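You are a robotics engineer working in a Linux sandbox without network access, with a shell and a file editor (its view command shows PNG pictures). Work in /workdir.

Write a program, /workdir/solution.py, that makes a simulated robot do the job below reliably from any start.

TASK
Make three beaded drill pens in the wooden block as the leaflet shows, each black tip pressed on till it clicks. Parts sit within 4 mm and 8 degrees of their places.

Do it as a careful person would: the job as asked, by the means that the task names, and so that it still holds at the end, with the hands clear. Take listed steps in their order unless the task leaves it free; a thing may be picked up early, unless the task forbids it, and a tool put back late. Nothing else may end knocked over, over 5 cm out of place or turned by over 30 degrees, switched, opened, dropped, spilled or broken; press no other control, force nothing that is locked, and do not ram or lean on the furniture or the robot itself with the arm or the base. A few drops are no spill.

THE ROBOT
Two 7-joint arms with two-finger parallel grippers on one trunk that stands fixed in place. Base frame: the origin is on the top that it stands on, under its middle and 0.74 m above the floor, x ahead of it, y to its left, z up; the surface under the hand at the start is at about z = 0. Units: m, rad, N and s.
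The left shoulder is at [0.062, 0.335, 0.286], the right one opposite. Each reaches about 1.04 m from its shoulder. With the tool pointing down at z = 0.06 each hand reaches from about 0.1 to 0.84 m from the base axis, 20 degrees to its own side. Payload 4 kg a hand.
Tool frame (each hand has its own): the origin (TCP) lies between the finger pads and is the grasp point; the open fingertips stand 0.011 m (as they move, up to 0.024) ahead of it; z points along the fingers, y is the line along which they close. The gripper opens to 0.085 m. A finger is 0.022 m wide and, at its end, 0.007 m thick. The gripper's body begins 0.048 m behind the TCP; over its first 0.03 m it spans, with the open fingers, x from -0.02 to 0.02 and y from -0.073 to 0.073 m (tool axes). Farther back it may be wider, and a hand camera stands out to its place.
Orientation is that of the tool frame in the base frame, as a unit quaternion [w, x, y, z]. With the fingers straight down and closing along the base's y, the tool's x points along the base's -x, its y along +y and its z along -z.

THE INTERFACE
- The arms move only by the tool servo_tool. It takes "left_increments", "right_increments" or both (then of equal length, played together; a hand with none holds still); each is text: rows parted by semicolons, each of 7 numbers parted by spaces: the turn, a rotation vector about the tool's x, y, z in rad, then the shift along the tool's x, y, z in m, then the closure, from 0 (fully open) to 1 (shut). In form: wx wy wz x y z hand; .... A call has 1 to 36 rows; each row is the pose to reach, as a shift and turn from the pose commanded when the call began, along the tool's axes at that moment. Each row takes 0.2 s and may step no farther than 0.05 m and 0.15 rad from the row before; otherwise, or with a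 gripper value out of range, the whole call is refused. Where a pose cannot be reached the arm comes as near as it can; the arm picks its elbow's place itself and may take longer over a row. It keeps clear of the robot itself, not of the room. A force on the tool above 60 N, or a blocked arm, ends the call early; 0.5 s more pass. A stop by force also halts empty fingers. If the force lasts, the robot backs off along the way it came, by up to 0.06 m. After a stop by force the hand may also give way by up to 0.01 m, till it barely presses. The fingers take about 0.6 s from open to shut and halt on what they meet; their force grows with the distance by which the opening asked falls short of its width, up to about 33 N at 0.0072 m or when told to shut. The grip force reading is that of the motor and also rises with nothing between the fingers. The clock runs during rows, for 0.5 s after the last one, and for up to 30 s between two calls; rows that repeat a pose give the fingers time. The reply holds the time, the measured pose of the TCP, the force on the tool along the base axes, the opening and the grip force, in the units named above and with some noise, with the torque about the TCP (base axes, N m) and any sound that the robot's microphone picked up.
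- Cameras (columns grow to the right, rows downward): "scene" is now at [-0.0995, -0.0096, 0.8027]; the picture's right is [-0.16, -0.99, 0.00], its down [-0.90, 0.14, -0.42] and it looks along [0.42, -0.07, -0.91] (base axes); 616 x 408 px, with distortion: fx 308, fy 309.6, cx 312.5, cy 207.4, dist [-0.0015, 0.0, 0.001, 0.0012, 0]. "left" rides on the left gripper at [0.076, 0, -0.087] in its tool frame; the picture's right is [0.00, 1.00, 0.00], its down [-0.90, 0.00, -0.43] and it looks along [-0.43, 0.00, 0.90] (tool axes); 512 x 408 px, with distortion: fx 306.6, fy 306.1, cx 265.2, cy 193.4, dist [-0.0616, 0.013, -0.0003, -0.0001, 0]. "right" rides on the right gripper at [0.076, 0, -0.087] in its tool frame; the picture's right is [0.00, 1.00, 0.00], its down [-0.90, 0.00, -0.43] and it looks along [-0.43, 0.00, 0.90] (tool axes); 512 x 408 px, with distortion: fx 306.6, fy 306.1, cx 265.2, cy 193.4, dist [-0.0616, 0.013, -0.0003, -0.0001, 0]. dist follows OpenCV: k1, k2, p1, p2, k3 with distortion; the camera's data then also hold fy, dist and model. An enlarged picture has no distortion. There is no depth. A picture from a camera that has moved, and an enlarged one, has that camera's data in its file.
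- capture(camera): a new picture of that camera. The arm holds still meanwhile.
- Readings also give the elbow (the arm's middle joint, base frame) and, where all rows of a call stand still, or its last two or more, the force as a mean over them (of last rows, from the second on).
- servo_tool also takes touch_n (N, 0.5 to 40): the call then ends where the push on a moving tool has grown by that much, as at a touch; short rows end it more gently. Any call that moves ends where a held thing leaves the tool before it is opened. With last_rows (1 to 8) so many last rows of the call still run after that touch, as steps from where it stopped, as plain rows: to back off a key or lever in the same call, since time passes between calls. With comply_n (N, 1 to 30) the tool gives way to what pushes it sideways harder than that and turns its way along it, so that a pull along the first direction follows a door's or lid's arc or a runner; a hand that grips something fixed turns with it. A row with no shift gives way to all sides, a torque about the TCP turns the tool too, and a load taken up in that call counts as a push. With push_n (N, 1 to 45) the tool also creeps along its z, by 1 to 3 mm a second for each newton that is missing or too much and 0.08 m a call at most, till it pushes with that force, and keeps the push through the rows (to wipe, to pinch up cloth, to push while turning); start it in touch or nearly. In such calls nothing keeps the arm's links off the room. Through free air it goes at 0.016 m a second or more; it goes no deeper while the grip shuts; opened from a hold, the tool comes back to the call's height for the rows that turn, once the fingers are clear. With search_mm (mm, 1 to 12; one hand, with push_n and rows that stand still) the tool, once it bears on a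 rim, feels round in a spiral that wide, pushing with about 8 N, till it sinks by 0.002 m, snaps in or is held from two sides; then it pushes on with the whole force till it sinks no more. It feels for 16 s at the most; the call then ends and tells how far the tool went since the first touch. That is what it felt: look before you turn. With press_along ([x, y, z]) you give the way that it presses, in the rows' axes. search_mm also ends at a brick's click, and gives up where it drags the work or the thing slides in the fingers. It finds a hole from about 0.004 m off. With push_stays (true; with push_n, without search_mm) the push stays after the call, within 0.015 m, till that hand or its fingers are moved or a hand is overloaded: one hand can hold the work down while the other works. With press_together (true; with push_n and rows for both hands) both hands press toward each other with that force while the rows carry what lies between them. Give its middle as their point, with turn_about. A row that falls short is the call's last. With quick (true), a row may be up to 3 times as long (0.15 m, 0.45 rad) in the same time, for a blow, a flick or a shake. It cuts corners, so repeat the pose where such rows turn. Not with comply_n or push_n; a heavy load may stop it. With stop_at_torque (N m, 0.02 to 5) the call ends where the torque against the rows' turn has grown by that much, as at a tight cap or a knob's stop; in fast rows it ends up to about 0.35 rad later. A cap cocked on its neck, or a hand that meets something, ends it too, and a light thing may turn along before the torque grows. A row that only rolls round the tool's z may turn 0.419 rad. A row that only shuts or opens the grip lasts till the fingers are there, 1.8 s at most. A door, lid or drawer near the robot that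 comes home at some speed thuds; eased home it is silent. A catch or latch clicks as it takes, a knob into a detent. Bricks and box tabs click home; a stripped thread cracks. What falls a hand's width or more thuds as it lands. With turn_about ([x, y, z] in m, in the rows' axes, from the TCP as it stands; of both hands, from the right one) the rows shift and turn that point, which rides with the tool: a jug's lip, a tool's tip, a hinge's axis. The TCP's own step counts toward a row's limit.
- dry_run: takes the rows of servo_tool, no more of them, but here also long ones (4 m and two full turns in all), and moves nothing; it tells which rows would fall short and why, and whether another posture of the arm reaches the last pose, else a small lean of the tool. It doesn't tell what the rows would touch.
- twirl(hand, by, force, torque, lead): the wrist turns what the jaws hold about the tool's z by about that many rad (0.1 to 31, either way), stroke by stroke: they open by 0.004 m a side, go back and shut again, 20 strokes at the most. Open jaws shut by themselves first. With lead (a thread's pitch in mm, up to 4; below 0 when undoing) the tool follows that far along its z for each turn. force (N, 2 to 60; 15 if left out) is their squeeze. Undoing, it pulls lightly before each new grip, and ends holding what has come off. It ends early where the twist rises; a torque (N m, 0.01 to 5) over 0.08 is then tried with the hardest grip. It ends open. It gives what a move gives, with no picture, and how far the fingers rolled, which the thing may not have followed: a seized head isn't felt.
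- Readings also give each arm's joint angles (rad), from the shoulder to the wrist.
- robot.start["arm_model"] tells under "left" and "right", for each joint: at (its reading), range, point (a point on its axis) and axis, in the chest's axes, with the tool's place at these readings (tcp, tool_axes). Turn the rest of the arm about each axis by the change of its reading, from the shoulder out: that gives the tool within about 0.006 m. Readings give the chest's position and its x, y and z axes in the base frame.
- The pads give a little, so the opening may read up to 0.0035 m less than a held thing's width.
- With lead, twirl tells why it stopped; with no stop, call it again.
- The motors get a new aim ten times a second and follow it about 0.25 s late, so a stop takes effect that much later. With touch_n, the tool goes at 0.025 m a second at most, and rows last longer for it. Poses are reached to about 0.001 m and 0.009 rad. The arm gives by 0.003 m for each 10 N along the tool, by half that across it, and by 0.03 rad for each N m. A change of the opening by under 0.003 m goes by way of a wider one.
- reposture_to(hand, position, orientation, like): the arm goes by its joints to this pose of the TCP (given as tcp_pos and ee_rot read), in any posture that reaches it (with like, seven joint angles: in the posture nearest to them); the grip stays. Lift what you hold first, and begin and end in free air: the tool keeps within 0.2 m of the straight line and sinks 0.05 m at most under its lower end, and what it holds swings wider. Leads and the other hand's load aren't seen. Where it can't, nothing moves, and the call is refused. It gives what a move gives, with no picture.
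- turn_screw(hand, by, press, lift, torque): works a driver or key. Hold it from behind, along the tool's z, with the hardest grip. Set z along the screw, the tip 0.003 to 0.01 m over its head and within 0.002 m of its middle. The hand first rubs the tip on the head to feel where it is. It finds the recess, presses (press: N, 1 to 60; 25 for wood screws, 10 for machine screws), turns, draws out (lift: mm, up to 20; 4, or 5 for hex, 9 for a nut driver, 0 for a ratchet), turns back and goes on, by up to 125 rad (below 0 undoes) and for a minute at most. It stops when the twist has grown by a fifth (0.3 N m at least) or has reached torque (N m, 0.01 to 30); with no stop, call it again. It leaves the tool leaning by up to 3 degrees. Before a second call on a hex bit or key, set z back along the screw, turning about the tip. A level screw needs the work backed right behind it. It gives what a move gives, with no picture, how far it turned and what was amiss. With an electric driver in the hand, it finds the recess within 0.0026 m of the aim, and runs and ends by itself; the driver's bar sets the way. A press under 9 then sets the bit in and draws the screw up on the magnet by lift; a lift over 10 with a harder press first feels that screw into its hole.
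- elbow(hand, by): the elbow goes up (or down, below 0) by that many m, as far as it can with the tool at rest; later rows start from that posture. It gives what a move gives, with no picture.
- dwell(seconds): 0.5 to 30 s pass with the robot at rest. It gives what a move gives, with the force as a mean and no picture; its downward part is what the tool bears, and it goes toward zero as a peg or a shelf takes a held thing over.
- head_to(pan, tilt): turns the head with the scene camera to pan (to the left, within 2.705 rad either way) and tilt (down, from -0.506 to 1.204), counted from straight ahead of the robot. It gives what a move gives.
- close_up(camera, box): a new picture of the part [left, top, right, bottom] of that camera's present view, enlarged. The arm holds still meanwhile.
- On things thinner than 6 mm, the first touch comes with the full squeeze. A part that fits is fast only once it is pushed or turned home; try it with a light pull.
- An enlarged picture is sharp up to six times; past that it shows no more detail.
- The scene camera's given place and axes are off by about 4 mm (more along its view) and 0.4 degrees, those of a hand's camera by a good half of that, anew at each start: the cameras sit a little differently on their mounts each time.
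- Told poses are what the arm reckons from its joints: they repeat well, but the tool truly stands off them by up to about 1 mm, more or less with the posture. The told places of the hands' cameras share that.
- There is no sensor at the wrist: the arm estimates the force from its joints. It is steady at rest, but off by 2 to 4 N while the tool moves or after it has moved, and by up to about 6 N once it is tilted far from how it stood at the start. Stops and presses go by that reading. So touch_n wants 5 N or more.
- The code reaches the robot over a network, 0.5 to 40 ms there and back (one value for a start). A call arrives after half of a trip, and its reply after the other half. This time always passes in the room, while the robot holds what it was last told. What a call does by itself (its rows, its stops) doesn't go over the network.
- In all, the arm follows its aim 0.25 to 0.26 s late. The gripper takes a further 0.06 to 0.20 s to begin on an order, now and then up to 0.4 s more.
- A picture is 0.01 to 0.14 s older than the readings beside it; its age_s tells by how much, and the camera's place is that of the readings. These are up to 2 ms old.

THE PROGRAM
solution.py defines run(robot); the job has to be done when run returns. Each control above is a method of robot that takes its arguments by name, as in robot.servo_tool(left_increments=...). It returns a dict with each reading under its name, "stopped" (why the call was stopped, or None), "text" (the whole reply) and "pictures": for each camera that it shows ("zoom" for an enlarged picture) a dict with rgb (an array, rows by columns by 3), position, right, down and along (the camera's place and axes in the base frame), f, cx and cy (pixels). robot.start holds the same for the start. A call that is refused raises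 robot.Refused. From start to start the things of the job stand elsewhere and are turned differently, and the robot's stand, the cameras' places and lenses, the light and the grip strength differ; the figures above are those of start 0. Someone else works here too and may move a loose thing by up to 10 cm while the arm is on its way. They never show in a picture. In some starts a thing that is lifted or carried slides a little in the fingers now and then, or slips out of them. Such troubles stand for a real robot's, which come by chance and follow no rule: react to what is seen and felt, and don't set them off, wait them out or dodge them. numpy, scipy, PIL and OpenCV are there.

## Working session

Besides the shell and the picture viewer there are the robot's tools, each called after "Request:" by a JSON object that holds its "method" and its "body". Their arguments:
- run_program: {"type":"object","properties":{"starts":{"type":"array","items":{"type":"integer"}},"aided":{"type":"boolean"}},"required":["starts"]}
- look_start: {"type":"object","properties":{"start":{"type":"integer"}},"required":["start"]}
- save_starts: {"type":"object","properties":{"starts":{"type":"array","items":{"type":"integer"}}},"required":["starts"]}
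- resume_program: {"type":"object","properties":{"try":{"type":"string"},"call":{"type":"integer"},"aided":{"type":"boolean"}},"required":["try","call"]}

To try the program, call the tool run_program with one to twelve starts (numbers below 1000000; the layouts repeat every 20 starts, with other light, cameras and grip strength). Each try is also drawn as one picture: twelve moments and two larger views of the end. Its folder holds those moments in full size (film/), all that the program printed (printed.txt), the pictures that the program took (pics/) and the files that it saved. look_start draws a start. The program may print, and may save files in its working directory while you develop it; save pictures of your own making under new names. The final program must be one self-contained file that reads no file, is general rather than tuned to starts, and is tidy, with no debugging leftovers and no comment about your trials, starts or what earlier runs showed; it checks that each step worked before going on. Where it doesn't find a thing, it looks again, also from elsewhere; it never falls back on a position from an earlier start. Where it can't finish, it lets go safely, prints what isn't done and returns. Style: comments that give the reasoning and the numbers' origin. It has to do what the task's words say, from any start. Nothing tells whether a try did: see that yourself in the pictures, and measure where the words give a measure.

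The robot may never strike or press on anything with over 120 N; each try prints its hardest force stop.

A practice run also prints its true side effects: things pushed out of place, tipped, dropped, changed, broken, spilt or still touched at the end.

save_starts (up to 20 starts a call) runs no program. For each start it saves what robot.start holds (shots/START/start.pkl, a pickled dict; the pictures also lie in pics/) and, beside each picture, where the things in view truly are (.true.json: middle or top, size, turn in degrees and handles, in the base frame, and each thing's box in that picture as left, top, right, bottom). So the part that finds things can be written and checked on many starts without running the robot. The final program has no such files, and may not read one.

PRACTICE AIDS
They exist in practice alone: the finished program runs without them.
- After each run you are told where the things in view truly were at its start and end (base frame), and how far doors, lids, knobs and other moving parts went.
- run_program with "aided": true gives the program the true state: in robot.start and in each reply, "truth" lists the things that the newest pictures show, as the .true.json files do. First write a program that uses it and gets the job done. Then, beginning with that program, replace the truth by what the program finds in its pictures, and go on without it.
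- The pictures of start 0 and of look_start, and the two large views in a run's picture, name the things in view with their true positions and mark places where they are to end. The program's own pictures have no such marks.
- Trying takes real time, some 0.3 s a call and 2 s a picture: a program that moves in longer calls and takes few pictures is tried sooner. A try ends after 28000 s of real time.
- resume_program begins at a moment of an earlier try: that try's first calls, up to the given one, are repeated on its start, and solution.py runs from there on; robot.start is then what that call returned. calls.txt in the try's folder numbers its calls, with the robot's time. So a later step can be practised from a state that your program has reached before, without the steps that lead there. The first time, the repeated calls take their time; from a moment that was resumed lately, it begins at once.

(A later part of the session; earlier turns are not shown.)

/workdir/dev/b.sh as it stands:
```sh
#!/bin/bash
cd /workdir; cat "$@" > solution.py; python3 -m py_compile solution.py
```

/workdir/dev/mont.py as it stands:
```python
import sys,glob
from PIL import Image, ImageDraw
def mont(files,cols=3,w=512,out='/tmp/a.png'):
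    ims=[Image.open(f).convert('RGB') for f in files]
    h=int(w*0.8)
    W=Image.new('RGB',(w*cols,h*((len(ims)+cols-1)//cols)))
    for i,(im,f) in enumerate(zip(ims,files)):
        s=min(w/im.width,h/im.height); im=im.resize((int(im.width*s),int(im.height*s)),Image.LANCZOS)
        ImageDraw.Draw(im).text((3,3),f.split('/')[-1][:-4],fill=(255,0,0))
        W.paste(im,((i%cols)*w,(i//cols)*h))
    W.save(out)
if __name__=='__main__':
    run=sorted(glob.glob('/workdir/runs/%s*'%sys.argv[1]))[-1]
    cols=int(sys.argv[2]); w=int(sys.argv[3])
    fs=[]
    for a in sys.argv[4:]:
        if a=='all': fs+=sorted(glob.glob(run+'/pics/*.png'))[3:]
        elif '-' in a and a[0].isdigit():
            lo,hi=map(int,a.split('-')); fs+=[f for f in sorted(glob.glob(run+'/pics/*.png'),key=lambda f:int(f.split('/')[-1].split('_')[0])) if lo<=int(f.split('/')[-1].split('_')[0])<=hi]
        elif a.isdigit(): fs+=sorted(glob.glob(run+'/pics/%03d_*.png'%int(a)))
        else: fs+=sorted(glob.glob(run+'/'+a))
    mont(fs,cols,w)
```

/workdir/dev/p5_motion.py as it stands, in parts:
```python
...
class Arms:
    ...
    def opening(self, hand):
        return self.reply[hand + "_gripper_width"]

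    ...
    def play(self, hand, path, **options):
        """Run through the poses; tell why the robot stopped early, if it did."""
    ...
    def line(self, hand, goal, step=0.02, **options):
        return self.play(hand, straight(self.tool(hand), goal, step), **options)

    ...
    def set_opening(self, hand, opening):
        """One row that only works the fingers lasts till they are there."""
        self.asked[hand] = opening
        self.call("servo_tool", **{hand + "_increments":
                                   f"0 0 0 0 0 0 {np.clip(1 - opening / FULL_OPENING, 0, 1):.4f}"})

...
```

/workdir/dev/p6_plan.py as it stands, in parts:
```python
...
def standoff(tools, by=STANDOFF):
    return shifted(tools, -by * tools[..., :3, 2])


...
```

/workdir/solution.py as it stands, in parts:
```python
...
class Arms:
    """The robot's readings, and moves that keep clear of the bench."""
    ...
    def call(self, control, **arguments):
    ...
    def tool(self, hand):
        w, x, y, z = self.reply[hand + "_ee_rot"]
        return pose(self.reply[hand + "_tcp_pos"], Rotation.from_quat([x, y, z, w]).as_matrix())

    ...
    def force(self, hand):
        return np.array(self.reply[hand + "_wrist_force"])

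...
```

```bash
cd /workdir && ls runs/012_start0 | head -5; grep -n "=====" runs/012_start0/trace.txt | head -20; sed -n 1,60p runs/012_start0/trace.txt | cut -c1-220
```

```text
calls.txt
f001_find_bench.jpg
f002_find_leaflet.jpg
f003_measure_block.jpg
f004_survey.jpg
24:  77.9 add ===== pen 0 silver True (call 53) [20s cpu]
39: 115.3 add ===== pen 1 silver True (call 82) [2s cpu]
54: 153.8 add ===== pen 2 silver True (call 111) [2s cpu]
69: 191.7 add ===== pen 0 lilac True (call 141) 
90: 247.1 add ===== pen 1 lilac True (call 186) 
110: 286.6 add ===== pen 2 lilac True (call 220) [4s cpu]
124: 317.1 add ===== pen 0 red True (call 249) 
138: 348.0 add ===== pen 1 green True (call 278) 
152: 383.1 add ===== pen 2 purple True (call 306) 
166: 417.6 add ===== pen 0 orange True (call 336) 
180: 450.5 add ===== pen 1 teal True (call 364) [2s cpu]
194: 479.3 add ===== pen 2 pink True (call 393) 
208: 508.7 add ===== pen 0 yellow True (call 422) 
222: 536.9 add ===== pen 1 blue True (call 451) 
236: 562.6 add ===== pen 2 white True (call 478) 
351: 772.3 add ===== pen 0 black False (call 682) [32s cpu]
438: 951.0 add ===== pen 1 black False (call 867) [10s cpu]
549:1182.4 add ===== pen 2 black False (call 1111) [13s cpu]
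   0.0    fit#1 find_bench board n=8 score 0.54 mm [ 1.4  4.4 -0. ] deg [-0.   0.  -0.2]
   0.0    fit#2 find_leaflet other n=8 score 0.62 mm [-2.  -3.2 -0. ] deg [-0.  -0.3 -2.9]
  12.4 camera_correction 0.71 [ 1.6 -1.3  3. ] 
  12.4 camera_correction 0.79 [2.3 0.5 1.4] 
  18.1    call 7 reposture_to r {} stop: None z 160.0 F [ 0.9 -1.2  0.9] w 85.2
  21.7 look_at right [295.4  -7.5  49. ] 
  21.7    fit#3 measure_block board n=9 score 0.64 mm [ 8.2 -6.6 -0.3] deg [0. 0. 0.]
  25.6    fit#4 survey board n=1 score 0.78 mm [-5.4 -3.8 -7. ] deg [-0.1  0.5 -0.2]
  25.6 notice lil[422,356,26]:0.75 lil[405,203,26]:0.72 lil[86,167,17]:0.68 bla[379,-253,21]:0.62 bla[457,-151,21]:0.61 bla[400,-394,21]:0.61 sil[288,156,34]L:0.54 sil[287,216,34]L:0.48 sil[288,276,34]L:0.47 ora[401,-334
  25.6 plan_for sil[288, 156, 34]L:0.54 -> right cost 3.9 tilt 30 w3  
  51.1    fit#5 inspect barrel n=1 score 0.44 mm [-0.5 -0.6 -0.3] deg [ 0.  -0.   0.3]
  51.1    fit#6 inspect barrel n=1 score 0.27 mm [-6.  -0.2 -0.3] deg [-0.   0.  -0.2]
  51.1 inspect True sil[286, 155, 33]L:1.00 
  51.1 reach_for right cost 3.2 tilt 30 w3  [19s cpu]
  54.8    call 33 servo_tool r {'touch_n': 8} stop: None z 49.2 F [ 1.5 -0.2 -1.5] w 11.6
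  58.1 grasp w 2.7 
  67.1 carry tilt 60 
  67.1    fit#7 measure_hold barrel n=1 score 0.59 mm [-0.  -0.7  0. ] deg [0.5 0.5 0. ]
  67.1    fit#8 measure_pen block n=1 score 0.69 mm [-0.5 -0.5 -0.1] deg [ 0.  -0.   0.1]
  74.4    call 49 servo_tool r {'touch_n': 8} stop: None z 121.4 F [2.  1.5 1.3] w 2.7
  74.4 lower short 0.9 
  77.9    fit#9 look_on_pen barrel n=1 score 0.69 mm [0.2 0.  0.4] deg [-0.2  0.2  0. ]
  77.9 look_on_pen sil[315, 60, 78]:0.53 
  77.9 add ===== pen 0 silver True (call 53) [20s cpu]
  77.9 plan_for sil[287, 216, 34]L:0.48 -> right cost 3.9 tilt 31 w3  
  86.3    fit#10 inspect barrel n=1 score 0.47 mm [-0.8 -0.7 -0.2] deg [ 0.  -0.   0.2]
  86.3    fit#11 inspect barrel n=1 score 0.33 mm [ 2.2 -0.8 -0.3] deg [-0.  -0.   0.2]
  86.3 inspect True sil[286, 215, 33]L:1.00 
  86.3 reach_for right cost 3.6 tilt 31 w3  
  90.5    call 60 servo_tool r {'touch_n': 8} stop: None z 49.3 F [ 1.4 -1.3 -0.4] w 12.1
  93.8 grasp w 2.7 
 103.0 carry tilt 60 
 103.0    fit#12 measure_hold barrel n=1 score 0.54 mm [ 0.2 -0.6 -0.7] deg [ 0.6 -0.   0. ]
 103.0    fit#13 measure_pen block n=1 score 0.64 mm [-0.3 -0.5 -0. ] deg [-0.   0.  -0.1]
 110.3    call 76 servo_tool r {'touch_n': 8} stop: None z 120.3 F [ 3.9 -1.7  2.9] w 2.7
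 110.3 lower short 0.1 
 115.3    fit#14 look_on_pen barrel n=1 score 0.62 mm [ 0.1 -0.1  0.3] deg [-0.3  0.2  0. ]
 115.3 look_on_pen sil[315, -5, 77]:0.43 
 115.3 add ===== pen 1 silver True (call 82) [2s cpu]
 115.3 plan_for sil[288, 276, 34]L:0.47 -> right cost 5.1 tilt 36 w3  
 124.7    fit#15 inspect barrel n=1 score 0.43 mm [-1.3 -0.8 -0.2] deg [ 0.  0. -0.]
 124.7    fit#16 inspect barrel n=1 score 0.33 mm [ 1.8 -0.9 -0.4] deg [0. 0. 0.]
 124.7 inspect True sil[286, 275, 34]L:1.00 
 124.7 reach_for right cost 4.8 tilt 36 w3  
 128.6    call 89 servo_tool r {'touch_n': 8} stop: None z 48.9 F [ 2.7 -1.9 -0.8] w 12.1
 131.7 grasp w 2.7 
 141.5 carry tilt 60 
 141.5    fit#17 measure_hold barrel n=1 score 0.62 mm [ 0.1 -0.7 -0.6] deg [0.5 0.2 0. ]
 141.5    fit#18 measure_pen block n=1 score 0.67 mm [-0.6 -0.1 -0.1] deg [-0.   0.  -0.1]
 148.8    call 105 servo_tool r {'touch_n': 8} stop: None z 123.7 F [ 3.5 -3.1  2.1] w 2.7
 148.8 lower short 2.3 
 153.8    fit#19 look_on_pen barrel n=1 score 0.64 mm [ 0.3 -0.3  0.3] deg [ 0.   0.3 -0. ]
 153.8 look_on_pen sil[315, -69, 77]:0.47 
 153.8 add ===== pen 2 silver True (call 111) [2s cpu]
 153.8 plan_for lil[422, 356, 26]:0.75 -> left cost 1.9 tilt 0 w18  
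 162.0    fit#20 inspect grip n=1 score 0.82 mm [-3.2 -1.8  0. ] deg [0. 0. 0.]
 162.0 inspect True lil[419, 354, 26]:1.00 
 162.0 reach_for left cost 1.5 tilt 0 w18  
 165.4    call 119 servo_tool l {'touch_n': 8} stop: None z 50.8 F [-0.9  1.   0. ] w 26.9
 168.5 grasp w 17.2 
```

View /workdir/runs/012_start0/film.png

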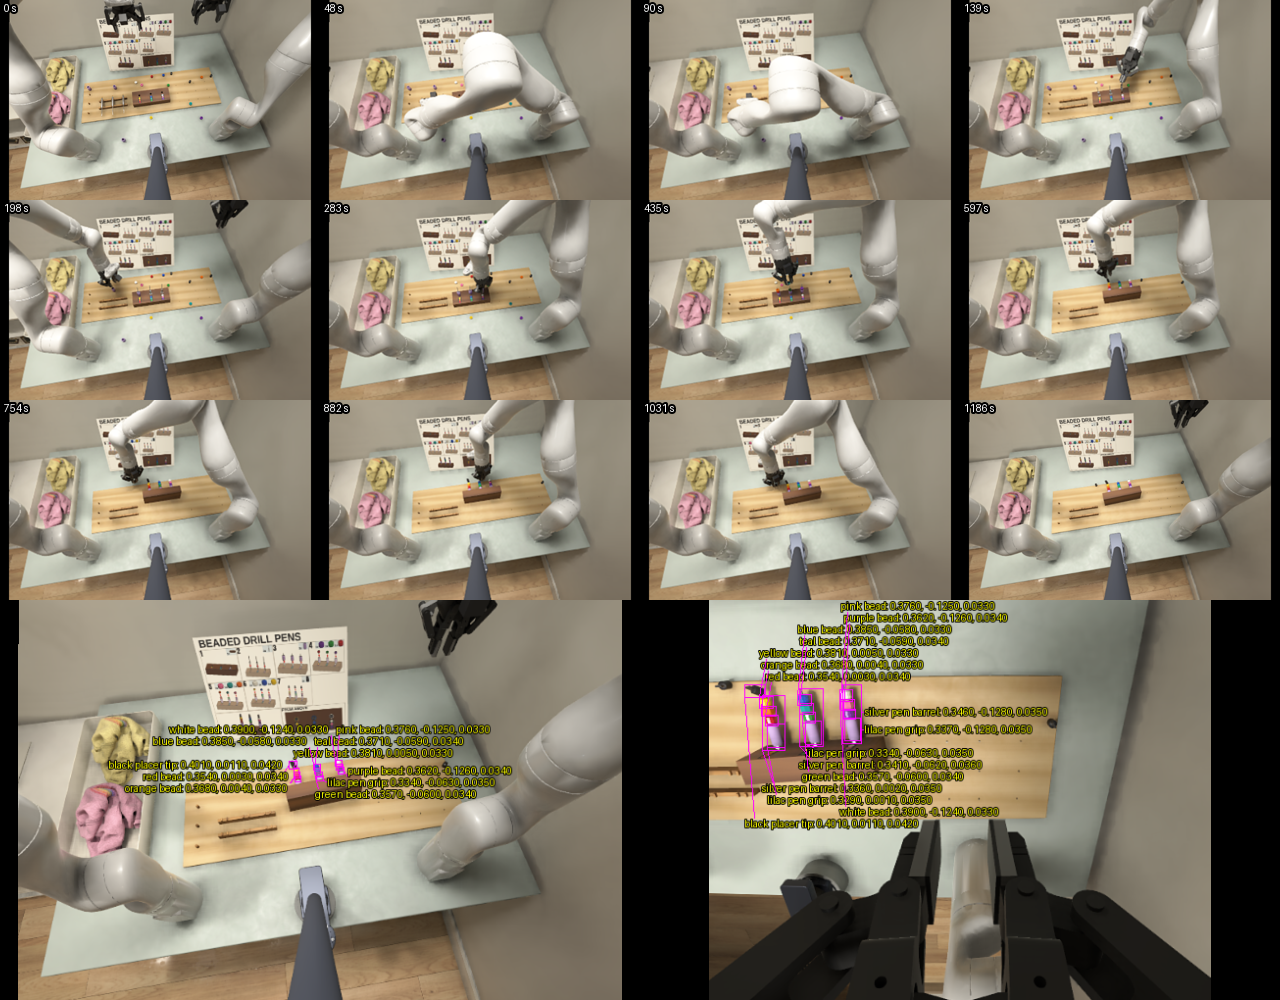

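```bash
cd /workdir && sed -n 60,262p runs/012_start0/trace.txt | grep -v "reach_for\|touch_n': 8} stop: None z [0-9]\?[0-9]\.\|look_on_pen [a-z]*\[" | cut -c1-200
```

```text
 168.5 grasp w 17.2 
 175.3 carry tilt 1 
 175.3    fit#21 measure_hold grip n=1 score 0.73 mm [-0.2  1.3 -0.4] deg [-1.   0.7 -0. ]
 175.3    fit#22 measure_pen other n=1 score 0.52 mm [-2.5  0.3 -0. ] deg [-0.1  0.1 -0. ]
 183.2    call 135 servo_tool l {'touch_n': 8} stop: None z 142.6 F [-0.8 -0.4  0.2] w 17.2
 187.6 lower short 1.5 
 191.7    fit#23 look_on_pen grip n=1 score 0.82 mm [-0.1  0.2  0.5] deg [-0.   0.4 -0. ]
 191.7 add ===== pen 0 lilac True (call 141) 
 191.7 plan_for lil[405, 203, 26]:0.72 -> left cost 1.2 tilt 0 w18  
 197.3    fit#24 inspect grip n=1 score 0.82 mm [-2.9 -0.5 -0. ] deg [-0.  0.  0.]
 197.3 inspect True lil[402, 203, 26]:1.00 
 204.0 !! TROUBLE in grasp - the fingers shut on 10 mm, not on the part (call 152)
 208.7 plan_for lil[86, 167, 17]:0.68 -> right cost 1.5 tilt 0 w18  
 219.1    fit#25 inspect grip n=1 score 0.79 mm [ 0.3 -1.4 -0. ] deg [-0.  0.  0.]
 219.1 inspect True lil[86, 166, 17]:1.00 
 225.8 grasp w 17.2 
 231.7 carry tilt 0 
 231.7    fit#26 measure_hold grip n=1 score 0.67 mm [-0.   0.7  0.1] deg [0.2 0.9 0. ]
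 231.7    fit#27 measure_pen other n=1 score 0.55 mm [ 0.4 -1.   0. ] deg [-0.  0. -0.]
 239.6    call 181 servo_tool r {'touch_n': 8} stop: None z 141.9 F [ 2.  2. -1.] w 17.2
 243.9 lower short 0.8 
 247.1    fit#28 look_on_pen grip n=1 score 0.78 mm [0.2 0.5 0.2] deg [ 0.4 -0.3 -0. ]
 247.1 add ===== pen 1 lilac True (call 186) 
 247.1 plan_for lil[402, 203, 26]:0.50 -> right cost 1.1 tilt 0 w18  
 252.7    fit#29 inspect grip n=1 score 0.05 mm [-1.  10.3 -0.1] deg [ 0. -0. -0.]
 252.7    fit#30 inspect grip n=7 score 0.07 mm [-0.  -0.5  7.1] deg [ 5.   0.1 -0. ]
 252.7 notice lil[362,227,26]:0.72 bla[379,-253,21]:0.62 bla[457,-151,21]:0.61 bla[400,-394,21]:0.61 ora[401,-334,16]:0.46 yel[188,12,8]:0.46 red[453,-25,16]:0.44 whi[425,77,17]:0.43 blu[453,-99,16]:0
 252.7 inspect False lil[402, 203, 26]:0.50 [2s cpu]
 252.7 plan_for lil[362, 227, 26]:0.72 -> right cost 0.9 tilt 0 w18  
 258.6    fit#31 inspect grip n=1 score 0.81 mm [-0.1 -0.6  0.1] deg [-0.  0. -0.]
 258.6 inspect True lil[362, 227, 26]:1.00 
 265.1 grasp w 16.8 
 271.0 carry tilt 0 
 271.0    fit#32 measure_hold grip n=1 score 0.65 mm [0.4 0.4 0. ] deg [-1.5  0.1 -0. ]
 271.0    fit#33 measure_pen other n=1 score 0.60 mm [ 0.3 -0.4  0. ] deg [0.2 0.1 0. ]
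 279.1    call 215 servo_tool r {'touch_n': 8} stop: None z 141.5 F [ 0.7 -0.8 -0.9] w 16.8
 283.4 lower short 1.5 
 286.6    fit#34 look_on_pen grip n=1 score 0.80 mm [-0.2  0.2  0.9] deg [ 0.2  0.  -0. ]
 286.6 add ===== pen 2 lilac True (call 220) [4s cpu]
 286.6 plan_for red[453, -25, 16]:0.44 -> right cost 1.1 tilt 0 w16  
 290.6    fit#35 inspect tall n=2 score 0.76 mm [ 0.8 -0.7 -0. ] deg [-0.  -0.  -7.6]
 290.6 inspect True red[454, -26, 16]:1.00 
 297.6 grasp w 16.3 
 302.9 carry tilt 0 
 302.9    fit#36 measure_hold tall n=1 score 0.69 mm [0.2 0.7 0. ] deg [-0.1  0.1 -1.4]
 302.9    fit#37 measure_pen other n=1 score 0.58 mm [-0.2 -1.1  0.1] deg [ 0.  -0.1  0. ]
 311.9    call 243 servo_tool r {'touch_n': 8} stop: None z 116.0 F [ 2.2  0.4 -1.5] w 16.3
 311.9 lower short 1.0 
 317.1    fit#38 look_on_pen tall n=1 score 0.77 mm [ 0.   0.6 -0.1] deg [-0.   0.  -4.1]
 317.1 add ===== pen 0 red True (call 249) 
 317.1 plan_for gre[374, -117, 17]:0.41 -> right cost 1.5 tilt 0 w16  
 322.6    fit#39 inspect tall n=2 score 0.79 mm [ 0.6 -0.   0. ] deg [0.  0.  1.8]
 322.6 inspect True gre[374, -117, 17]:1.00 
 329.1 grasp w 16.3 
 334.6 carry tilt 0 
 334.6    fit#40 measure_hold tall n=1 score 0.73 mm [-0.4  0.2 -0.1] deg [-0.3  0.2 -0.9]
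 334.6    fit#41 measure_pen other n=1 score 0.61 mm [ 0.4 -0.2 -0. ] deg [-0.  -0.1  0. ]
 343.3    call 272 servo_tool r {'touch_n': 8} stop: None z 116.0 F [1.  0.9 0. ] w 16.3
 343.3 lower short 1.0 
 348.0    fit#42 look_on_pen tall n=1 score 0.79 mm [ 0.2 -0.2  0.1] deg [-0.   0.  -2.9]
 348.0 add ===== pen 1 green True (call 278) 
 348.0 plan_for pur[143, -264, 8]:0.42 -> left cost 3.7 tilt 15 w16  
 358.9    fit#43 inspect tall n=2 score 0.72 mm [-0.1  0.2 -0. ] deg [0.  0.  1.7]
 358.9 inspect True pur[142, -264, 7]:1.00 
 365.6 grasp w 16.3 
 371.2 carry tilt 15 
 371.2    fit#44 measure_hold tall n=1 score 0.72 mm [-0.3  0.4 -0.2] deg [-0.6  0.2  1.4]
 371.2    fit#45 measure_pen other n=1 score 0.58 mm [-1.4  0.1  0.1] deg [-0.   0.1 -0. ]
 380.0    call 302 servo_tool l {'touch_n': 8} stop: None z 117.4 F [1.2 1.  1.5] w 16.3
 380.0 lower short 1.4 
 383.1    fit#46 look_on_pen tall n=1 score 0.75 mm [ 0.3 -0.1 -0.2] deg [ 0.1 -0.   3.9]
 383.1 add ===== pen 2 purple True (call 306) 
 383.1 plan_for ora[401, -334, 16]:0.46 -> right cost 3.0 tilt 0 w18  
 391.9    fit#47 inspect wide n=2 score 0.76 mm [ 1.  -0.1 -0. ] deg [ 0.  -0.  11.1]
 391.9 inspect True ora[402, -334, 15]:1.00 
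 398.5 grasp w 17.7 
 404.9 carry tilt 1 
 404.9    fit#48 measure_hold wide n=1 score 0.76 mm [-0.   1.  -0.3] deg [-0.2  0.3  0.3]
 404.9    fit#49 measure_pen other n=1 score 0.46 mm [ 0.3 -0.8 -0. ] deg [-0.2  0.  -0. ]
 412.6    call 330 servo_tool r {'touch_n': 8} stop: None z 130.5 F [0.6 0.  0. ] w 17.7
 412.6 lower short 1.1 
 417.6    fit#50 look_on_pen wide n=1 score 0.78 mm [ 0.2 -0.   0.3] deg [ 0.  0. -0.]
 417.6 add ===== pen 0 orange True (call 336) 
 417.6 plan_for tea[233, -223, 16]:0.32 -> right cost 3.6 tilt 15 w18  
 423.4    fit#51 inspect wide n=2 score 0.75 mm [ 1.  -0.5 -0.1] deg [ 0.   0.  13.5]
 423.4 inspect True tea[234, -224, 15]:1.00 
 430.5 grasp w 17.7 
 438.1 carry tilt 15 
 438.1    fit#52 measure_hold wide n=1 score 0.73 mm [ 0.7  0.1 -0. ] deg [-0.8 -0.2  0.3]
 438.1    fit#53 measure_pen other n=1 score 0.58 mm [ 0.2 -0.6 -0. ] deg [ 0.1  0.1 -0. ]
 445.2    call 358 servo_tool r {'touch_n': 8} stop: None z 130.8 F [-2.  -0.9  0. ] w 17.7
 445.2 lower short 0.3 
 450.5    fit#54 look_on_pen wide n=1 score 0.75 mm [ 0.   0.1 -0.3] deg [ 0.1 -0.2  0.1]
 450.5 add ===== pen 1 teal True (call 364) [2s cpu]
 450.5 plan_for pin[402, 43, 15]:0.41 -> right cost 1.5 tilt 0 w18  
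 454.7    fit#55 inspect wide n=2 score 0.76 mm [ 0.1 -0.5  0.1] deg [ 0.  -0.   0.9]
 454.7 inspect True pin[402, 42, 16]:1.00 
 461.4 grasp w 17.7 
 466.8 carry tilt 0 
 466.8    fit#56 measure_hold wide n=1 score 0.70 mm [ 0.1  0.2 -0.8] deg [-0.1  0.1 -0.1]
 466.8    fit#57 measure_pen other n=1 score 0.60 mm [ 0.  -0.5  0.1] deg [-0.1  0.4 -0. ]
 474.7    call 387 servo_tool r {'touch_n': 8} stop: None z 130.9 F [ 0.4 -1.9 -0.2] w 17.7
 474.7 lower short 1.1 
 479.3    fit#58 look_on_pen wide n=1 score 0.78 mm [-0.1 -0.   0.6] deg [0.  0.  1.2]
 479.3 add ===== pen 2 pink True (call 393) 
 479.3 plan_for yel[188, 12, 8]:0.46 -> right cost 1.8 tilt 0 w16  
 485.2    fit#59 inspect tall n=2 score 0.78 mm [ 0.6 -1.1  0. ] deg [-0.   0.  -3.4]
 485.2 inspect True yel[188, 11, 8]:1.00 
 491.9 grasp w 16.8 
 497.2 carry tilt 0 
 497.2    fit#60 measure_hold tall n=1 score 0.72 mm [-0.1  0.5 -0.1] deg [0.1 0.6 0.3]
 497.2    fit#61 measure_pen other n=1 score 0.59 mm [ 0.1 -0.6  0.1] deg [-0.1  0.1  0. ]
 503.8    call 416 servo_tool r {'touch_n': 8} stop: None z 145.0 F [ 2.9  1.1 -0.8] w 16.8
 503.8 lower short 0.8 
 508.7    fit#62 look_on_pen tall n=1 score 0.77 mm [-0.4  0.   0.4] deg [-0.   0.   0.1]
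 508.7 add ===== pen 0 yellow True (call 422) 
 508.7 plan_for blu[453, -99, 16]:0.43 -> right cost 1.2 tilt 0 w16  
 513.4    fit#63 inspect tall n=2 score 0.79 mm [-0.2 -0.5 -0. ] deg [ 0.  -0.   5.3]
 513.4 inspect True blu[452, -100, 16]:1.00 
 520.0 grasp w 16.8 
 525.5 carry tilt 0 
 525.5    fit#64 measure_hold tall n=1 score 0.71 mm [ 0.   0.7 -0.4] deg [0.  0.8 0.2]
 525.5    fit#65 measure_pen other n=1 score 0.61 mm [ 0.8 -0.6 -0. ] deg [0.  0.1 0. ]
 532.0    call 445 servo_tool r {'touch_n': 8} stop: None z 144.7 F [ 0.4 -0.3 -0.4] w 16.8
 532.0 lower short 1.0 
 536.9    fit#66 look_on_pen tall n=1 score 0.78 mm [-0.1 -0.3  0.7] deg [ 0.  -0.1  1.2]
 536.9 add ===== pen 1 blue True (call 451) 
 536.9 plan_for whi[425, 77, 17]:0.43 -> right cost 1.2 tilt 0 w16  
 540.8    fit#67 inspect tall n=2 score 0.68 mm [-0.6 -0.6 -0. ] deg [-0.   0.  -8.9]
 540.8 inspect True whi[424, 76, 16]:1.00 
 547.4 grasp w 16.8 
 552.7 carry tilt 0 
 552.7    fit#68 measure_hold tall n=1 score 0.66 mm [ 0.4 -0.2 -0.1] deg [ 0.3  0.2 -0.1]
 552.7    fit#69 measure_pen other n=1 score 0.53 mm [ 0.2 -0.3  0. ] deg [ 0.   0.2 -0. ]
 559.2    call 474 servo_tool r {'touch_n': 8} stop: None z 145.1 F [ 0.5 -0.7  0. ] w 16.8
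 559.2 lower short 1.0 
 562.6    fit#70 look_on_pen tall n=1 score 0.77 mm [-0.5  0.   0.8] deg [ 0.1 -0.  -0.8]
 562.6 add ===== pen 2 white True (call 478) 
 562.6 plan_for bla[379, -253, 21]:0.62 -> right cost 2.3 tilt 0 w14  
 567.0    fit#71 inspect tip n=8 score 0.73 mm [ 0.1 -0.4 -0.1] deg [-0.   0.  -5.3]
 567.0 inspect True bla[379, -253, 21]:1.00 
 573.9 grasp w 13.3 
 579.8 carry tilt 0 
 579.8    fit#72 measure_hold tip n=1 score 0.69 mm [ 0.4  0.3 -0.7] deg [0.3 0.  0.9]
 579.8    fit#73 measure_pen other n=1 score 0.64 mm [-0.4 -0.6  0.2] deg [ 0.  -0.1 -0. ]
 585.3    call 501 servo_tool r {'touch_n': 8} stop: None z 164.6 F [ 0.7 -0.2  6.3] w 13.3
 585.3 lower short 3.9 
 586.4    fit#74 measure_hold tip n=1 score 0.65 mm [ 0.3 -0.1  0.1] deg [-0.1  0.3  0.3]
 586.4    fit#75 measure_pen other n=1 score 0.23 mm [-6.3 -2.5  0.4] deg [ 0.3 -0.2  0. ]
 586.4 !! TROUBLE in put_on_pen - the pen isn't where it was (call 504)
 588.8    call 505 servo_tool r {} stop: None z 71.4 F [ 5.  -0.2  1. ] w 13.3 heard: snap
 589.6    call 506 servo_tool r {} stop: None z 68.6 F [1.6 0.7 0.9] w 13.3 heard: pop
 591.0 carry tilt 0 
 591.0    fit#76 measure_hold tip n=1 score 0.30 mm [-2.6 -0.  -1.1] deg [-0.6 -0.6  2.3]
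 591.0    fit#77 measure_hold tip n=45 score 0.78 mm [-4.1  0.1 -7.6] deg [-0.6 -9.8  0.7]
 591.0 !! TROUBLE in carry - the black tip can't be brought to its place as it is held (call 509)
 596.9 plan_for bla[457, -151, 21]:0.61 -> right cost 1.6 tilt 0 w14  
 602.1    fit#78 inspect tip n=8 score 0.07 mm [17.7 -5.3 -0.1] deg [-0.   0.   8.9]
 602.1    fit#79 inspect tip n=24 score 0.07 mm [-0.   6.9  1.7] deg [24.6  1.6 43.3]
 602.1 notice bla[400,-394,21]:0.61 
 602.1 inspect False bla[457, -151, 21]:0.61 
 602.1 plan_for bla[400, -394, 21]:0.61 -> right cost 2.1 tilt 0 w14  
```

```bash
cd /workdir && python dev/mont.py 012_start0 4 384 'f070*' 'f071*' 'f072*' 'f073*' 'f074*' 'f075*' 'f076*' 'f077*'; sed -n 498,508p runs/012_start0/calls.txt | cut -c1-260
```

```text
498 581.8 s servo_tool
499 582.5 s servo_tool
500 583.4 s servo_tool
501 585.3 s servo_tool
502 586.4 s servo_tool
503 586.5 s close_up
504 586.7 s close_up
505 588.8 s servo_tool
506 589.6 s servo_tool
507 590.3 s servo_tool
508 591.0 s servo_tool
```

View /tmp/a.png

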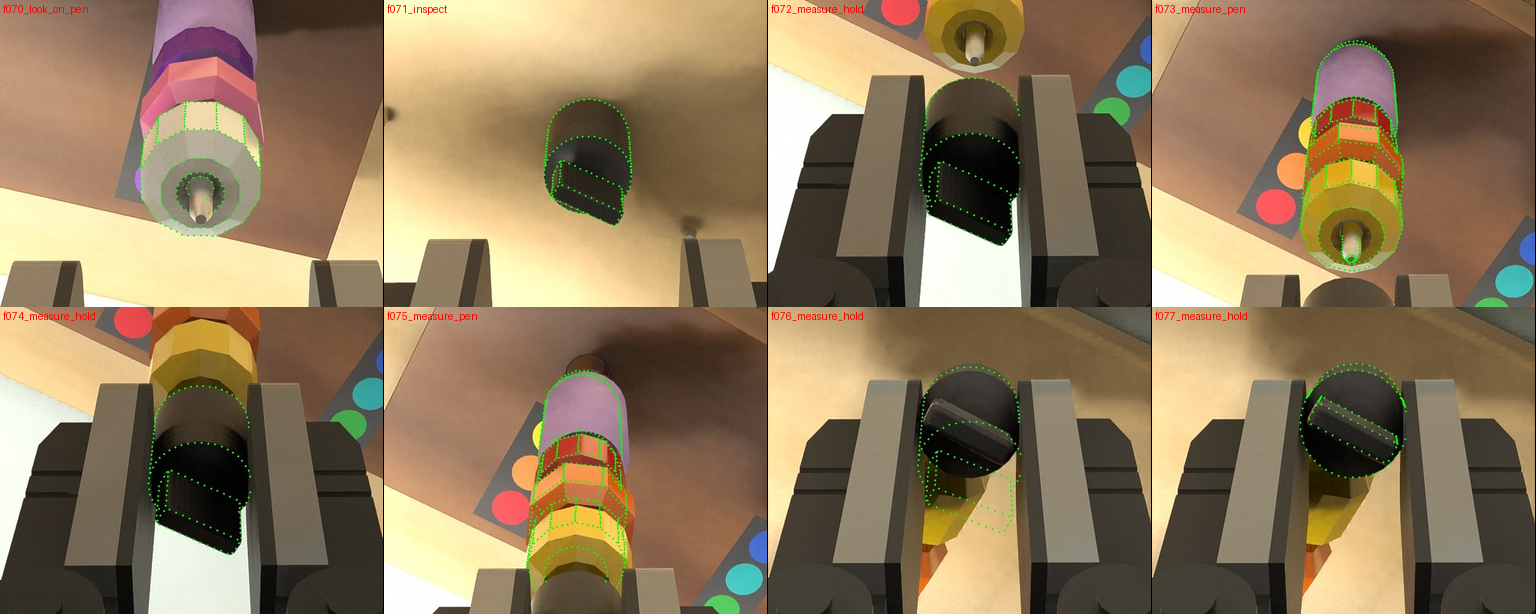

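```bash
cd /workdir && cp solution.py /tmp/sol_keep.py && cat > dev/e7.py <<'E'

def run(robot):
    a=Arms(robot); h='right'; a.asked[h]=0.0135-0.008
    print(a.reply['text'])
    for k in range(16):
        r=a.call('servo_tool',right_increments='0 0 0 0 0 0.0008 0.9353;0 0 0 0 0 0.0008 0.9353;0 0 0 0 0 0.0008 0.9353')
        print(k,'z %.2f'%(a.tool(h)[2,3]*1000),a.force(h),r['stopped'],[l for l in r['text'].split('\n') if 'heard' in l],[k for k in r if 'heard' in k or 'sound' in k])
        if a.force(h)[2]>38: break
    print(list(r.keys()))
    a.call('capture',camera=h)
E
dev/b.sh dev/p[0-5]*.py dev/e7.py
```

```text
(no output)
```

Request:
{"method": "resume_program", "body": {"try": "012_start0", "call": 501}}

```text
start 0: the program ran to its end; ended at 603 s after 17 calls; force stops 0; side effects: bead placer0 is still touched; picture: runs/013_start0/film.png
truly, at the start (base frame, m): silver pen barrel middle [0.286, 0.275, 0.034], turned 90.0 degrees; lilac pen grip middle [0.086, 0.166, 0.017], turned -54.0 degrees; red bead middle [0.453, -0.026, 0.017], turned -158.0 degrees; orange bead middle [0.401, -0.334, 0.016], turned 102.0 degrees; yellow bead middle [0.188, 0.011, 0.008], turned -10.0 degrees; silver pen barrel middle [0.286, 0.215, 0.034], turned 90.0 degrees; lilac pen grip middle [0.404, 0.202, 0.026], turned 116.0 degrees; green bead middle [0.374, -0.118, 0.017], turned -35.0 degrees; teal bead middle [0.234, -0.224, 0.016], turned 14.0 degrees; blue bead middle [0.452, -0.1, 0.017], turned -24.0 degrees; silver pen barrel middle [0.286, 0.155, 0.034], turned 90.0 degrees; lilac pen grip middle [0.421, 0.355, 0.026], turned 168.0 degrees; purple bead middle [0.143, -0.265, 0.008], turned -125.0 degrees; pink bead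 middle [0.402, 0.042, 0.016], turned -179.0 degrees; white bead middle [0.424, 0.076, 0.017], turned 164.0 degrees; black placer tip middle [0.379, -0.253, 0.021], turned -96.0 degrees
truly, at the end (base frame, m): silver pen barrel middle [0.315, -0.07, 0.078], turned 68.0 degrees; lilac pen grip middle [0.316, -0.005, 0.069], turned -59.0 degrees; red bead middle [0.316, 0.062, 0.094], turned -154.0 degrees; orange bead middle [0.316, 0.063, 0.108], turned 135.0 degrees; yellow bead middle [0.316, 0.063, 0.122], turned 1.0 degrees; silver pen barrel middle [0.315, -0.005, 0.078], turned 66.0 degrees; lilac pen grip middle [0.315, -0.07, 0.069], turned 77.0 degrees; green bead middle [0.316, -0.005, 0.095], turned -3.0 degrees; teal bead middle [0.316, -0.005, 0.109], turned 0.0 degrees; blue bead middle [0.315, -0.005, 0.123], turned 1.0 degrees; silver pen barrel middle [0.316, 0.061, 0.078], turned 53.0 degrees; lilac pen grip middle [0.316, 0.061, 0.069], turned 76.0 degrees; purple bead middle [0.315, -0.069, 0.095], turned -86.0 degrees; pink bead middle [0.315, -0.069, 0.109], turned -179.0 degrees; white bead middle [0.314, -0.07, 0.123], turned 149.0 degrees; black placer tip middle [0.316, 0.063, 0.141], turned -90.0 degrees
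clock: 585.3
left_tcp_pos: [0.3304, 0.5495, 0.361]
left_ee_rot: [0.0, 1.0, 0.001, 0.001]
left_wrist_force: [0.7, 0.3, -0.2]
left_ft_torque: [0.07, 0.14, -0.1]
left_gripper_width: 0.0231
left_grip_force: 0.2
left_joint angles: [-0.148, 0.08, 0.597, 1.613, -0.047, 1.461, 0.747]
left_elbow: [0.0961, 0.3421, 0.705]
right_tcp_pos: [0.3167, 0.061, 0.1646]
right_ee_rot: [-0.004, 0.969, 0.247, 0.003]
right_wrist_force: [0.7, -0.2, 6.3]
right_ft_torque: [0.1, 0.17, -0.02]
right_gripper_width: 0.0133
right_grip_force: 21.4
right_joint angles: [0.88, 0.52, -0.157, 1.658, 0.091, 0.96, -0.567]
right_elbow: [0.197, -0.1729, 0.651]
right joints allow a turn about the tool's z of: [3.491, -4.538]
chest position: [0.0001, -0.0001, 0.2857]
chest axes: [[1.0, 0.0, 0.0001], [0.0, 1.0, 0.0], [-0.0001, 0.0, 1.0]]
head pan, tilt: [-0.157, 1.134]
0 z 164.40 [ 0.1 -0.2  6.1] None [] []
1 z 163.70 [ 1.6 -0.2  8.4] None [] []
2 z 162.20 [ 0.5 -0.4  6.5] None [] []
3 z 161.00 [-0.5  0.6  4. ] None ['heard: snap'] ['heard']
4 z 160.40 [0.8 1.8 3.6] None [] []
5 z 159.90 [-0.3  0.3  4.5] None [] []
6 z 159.80 [ 0.4 -1.1  4.5] None [] []
7 z 159.70 [ 2.1 -1.3  6.9] None [] []
8 z 159.60 [ 1.8 -1.8  7.5] None [] []
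9 z 159.40 [ 1.  -1.5  9. ] None [] []
10 z 159.40 [ 1.2 -1.8  9.5] None [] []
11 z 159.30 [ 0.8 -3.1 13.6] None [] []
12 z 159.20 [ 0.5 -1.5 14.8] None [] []
13 z 159.20 [ 0.6 -1.6 14.8] None [] []
14 z 159.20 [ 1.2 -0.3 16.6] None [] []
15 z 159.00 [ 1.6 -1.7 17.4] None [] []
['stopped', 'text', 'clock', 'left_tcp_pos', 'left_ee_rot', 'left_wrist_force', 'left_mean force', 'left_ft_torque', 'left_gripper_width', 'left_grip_force', 'left_joint angles', 'left_elbow', 'right_tcp_pos', 'right_ee_rot', 'right_wrist_force', 'right_mean force', 'right_ft_torque', 'right_gripper_width', 'right_grip_force', 'right_joint angles', 'right_elbow', "right joints allow a turn about the tool's z of", 'chest position', 'chest axes', 'head pan, tilt', 'pictures']
```

```bash
cd /workdir && tail -1 runs/012_start0/trace.txt; python dev/mont.py 012_start0 3 512 'f005*' 'f007*' 'f008*' 'f009*' 'f021*' 'f022*'
```

```text
1186.1 END real 1915
```

View /tmp/a.png

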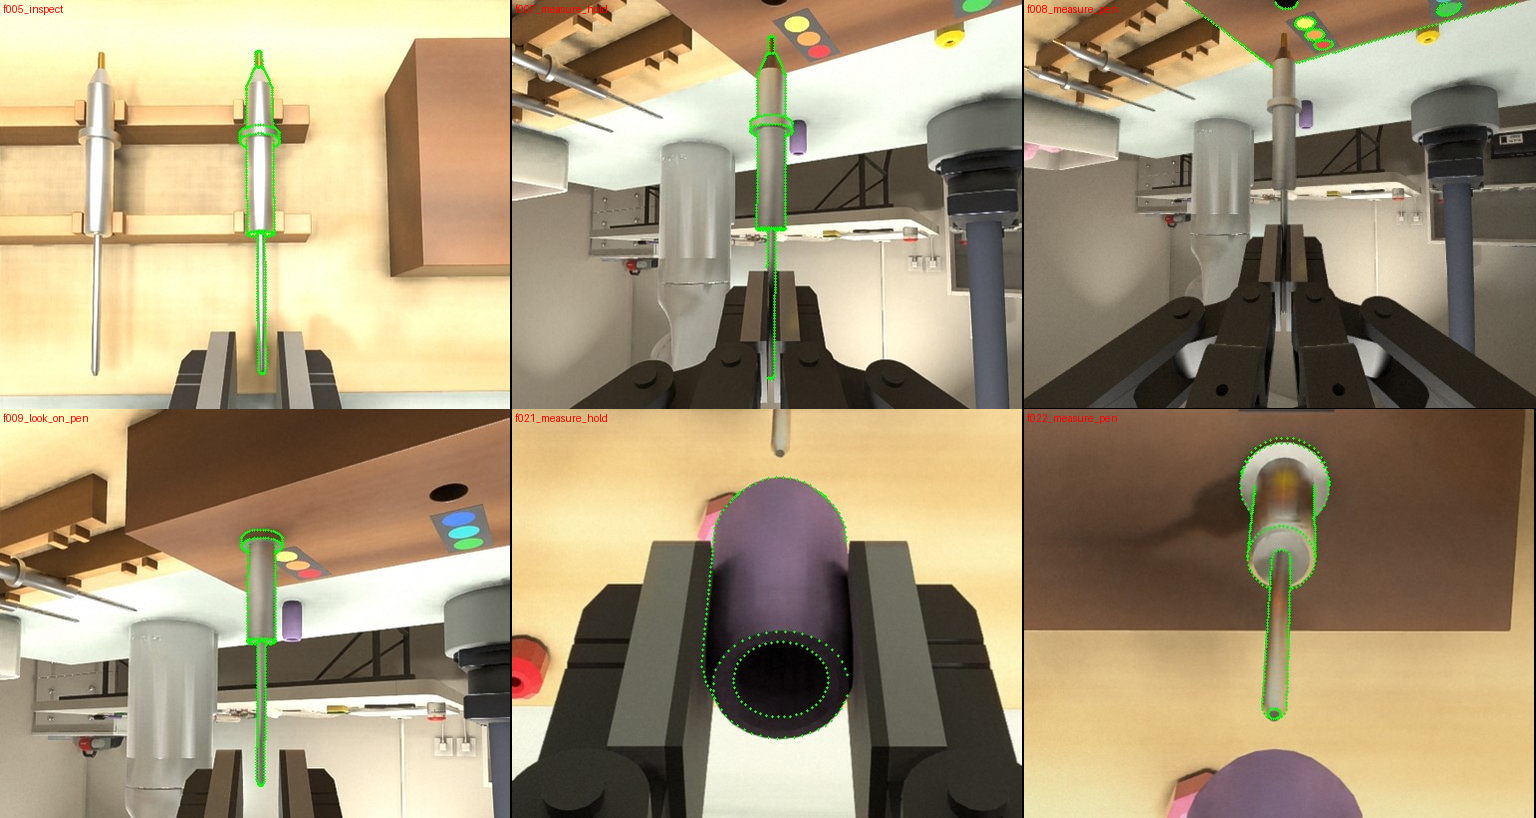

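```bash
cd /workdir && cat > dev/e7.py <<'E'

def run(robot):
    a=Arms(robot); h='right'; a.asked[h]=0.0135-0.008
    def show(tag): r=a.reply; print(tag,'t',r['clock'],(a.tool(h)[:3,3]*1000).round(1),a.force(h),r['stopped'],r.get('heard'),a.opening(h))
    show('start')
    for n in (14,22):
        a.play(h,np.array([a.tool(h)]*8),push_n=n,press_along=(-a.tool(h)[2,:3]).tolist()); show(n)
        print(a.reply['text'][:200].replace('\n',' | ')) if n==14 else 0
        a.call('dwell',seconds=0.5); show('dwell')
    a.set_opening(h,0.0205); show('open')
    a.line(h,standoff(a.tool(h)),0.01); show('back')
    a.call('close_up',camera=h,box=[200,140,330,244])
E
dev/b.sh dev/p[0-6]*.py dev/e7.py
```

```text
(no output)
```

Request:
{"method": "resume_program", "body": {"try": "012_start0", "call": 501}}

```text
start 0: the program ran to its end; ended at 595 s after 7 calls; force stops 0; side effects: none; picture: runs/014_start0/film.png
truly, at the start (base frame, m): silver pen barrel middle [0.286, 0.275, 0.034], turned 90.0 degrees; lilac pen grip middle [0.086, 0.166, 0.017], turned -54.0 degrees; red bead middle [0.453, -0.026, 0.017], turned -158.0 degrees; orange bead middle [0.401, -0.334, 0.016], turned 102.0 degrees; yellow bead middle [0.188, 0.011, 0.008], turned -10.0 degrees; silver pen barrel middle [0.286, 0.215, 0.034], turned 90.0 degrees; lilac pen grip middle [0.404, 0.202, 0.026], turned 116.0 degrees; green bead middle [0.374, -0.118, 0.017], turned -35.0 degrees; teal bead middle [0.234, -0.224, 0.016], turned 14.0 degrees; blue bead middle [0.452, -0.1, 0.017], turned -24.0 degrees; silver pen barrel middle [0.286, 0.155, 0.034], turned 90.0 degrees; lilac pen grip middle [0.421, 0.355, 0.026], turned 168.0 degrees; purple bead middle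 [0.143, -0.265, 0.008], turned -125.0 degrees; pink bead middle [0.402, 0.042, 0.016], turned -179.0 degrees; white bead middle [0.424, 0.076, 0.017], turned 164.0 degrees; black placer tip middle [0.379, -0.253, 0.021], turned -96.0 degrees
truly, at the end (base frame, m): silver pen barrel middle [0.315, -0.07, 0.078], turned 68.0 degrees; lilac pen grip middle [0.315, -0.005, 0.069], turned -59.0 degrees; red bead middle [0.315, 0.061, 0.094], turned -151.0 degrees; orange bead middle [0.315, 0.061, 0.108], turned 139.0 degrees; yellow bead middle [0.315, 0.06, 0.122], turned 6.0 degrees; silver pen barrel middle [0.315, -0.005, 0.078], turned 66.0 degrees; lilac pen grip middle [0.315, -0.07, 0.069], turned 77.0 degrees; green bead middle [0.316, -0.005, 0.095], turned -3.0 degrees; teal bead middle [0.316, -0.005, 0.109], turned 0.0 degrees; blue bead middle [0.315, -0.005, 0.123], turned 1.0 degrees; silver pen barrel middle [0.315, 0.06, 0.078], turned 54.0 degrees; lilac pen grip middle [0.315, 0.06, 0.069], turned 77.0 degrees; purple bead middle [0.315, -0.069, 0.095], turned -86.0 degrees; pink bead middle [0.315, -0.069, 0.109], turned -179.0 degrees; white bead middle [0.314, -0.07, 0.123], turned 149.0 degrees; black placer tip middle [0.315, 0.06, 0.142], turned -85.0 degrees
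start t 585.3 [316.7  61.  164.6] [ 0.7 -0.2  6.3] None None 0.0133
14 t 587.4 [317.9  62.6 159.1] [ 1.  -0.3 15.1] None snap 0.0133
clock: 587.4 | left_tcp_pos: [0.3304, 0.5495, 0.361] | left_ee_rot: [0.0, 1.0, 0.001, 0.001] | left_wrist_force: [0.8, 0.1, -0.2] | left_mean force: [0.79, 0.23, -0.27] | left_ft_torque: [0.11, 0.01, -0.08] | lef
dwell t 588.5 [317.9  62.7 159.1] [ 1.5 -0.3 15.3] None None 0.0133
22 t 590.6 [318.9  64.1 153.3] [ 1.2  0.9 18.2] None None 0.0133
dwell t 591.6 [318.8  64.  153.1] [ 1.4  0.8 18.6] None None 0.0133
open t 593.4 [318.9  63.8 153.7] [ 1.  -0.6 -0.5] None None 0.0204
back t 594.9 [317.1  60.5 187.8] [ 1.5  0.1 -1.1] None None 0.0204
```

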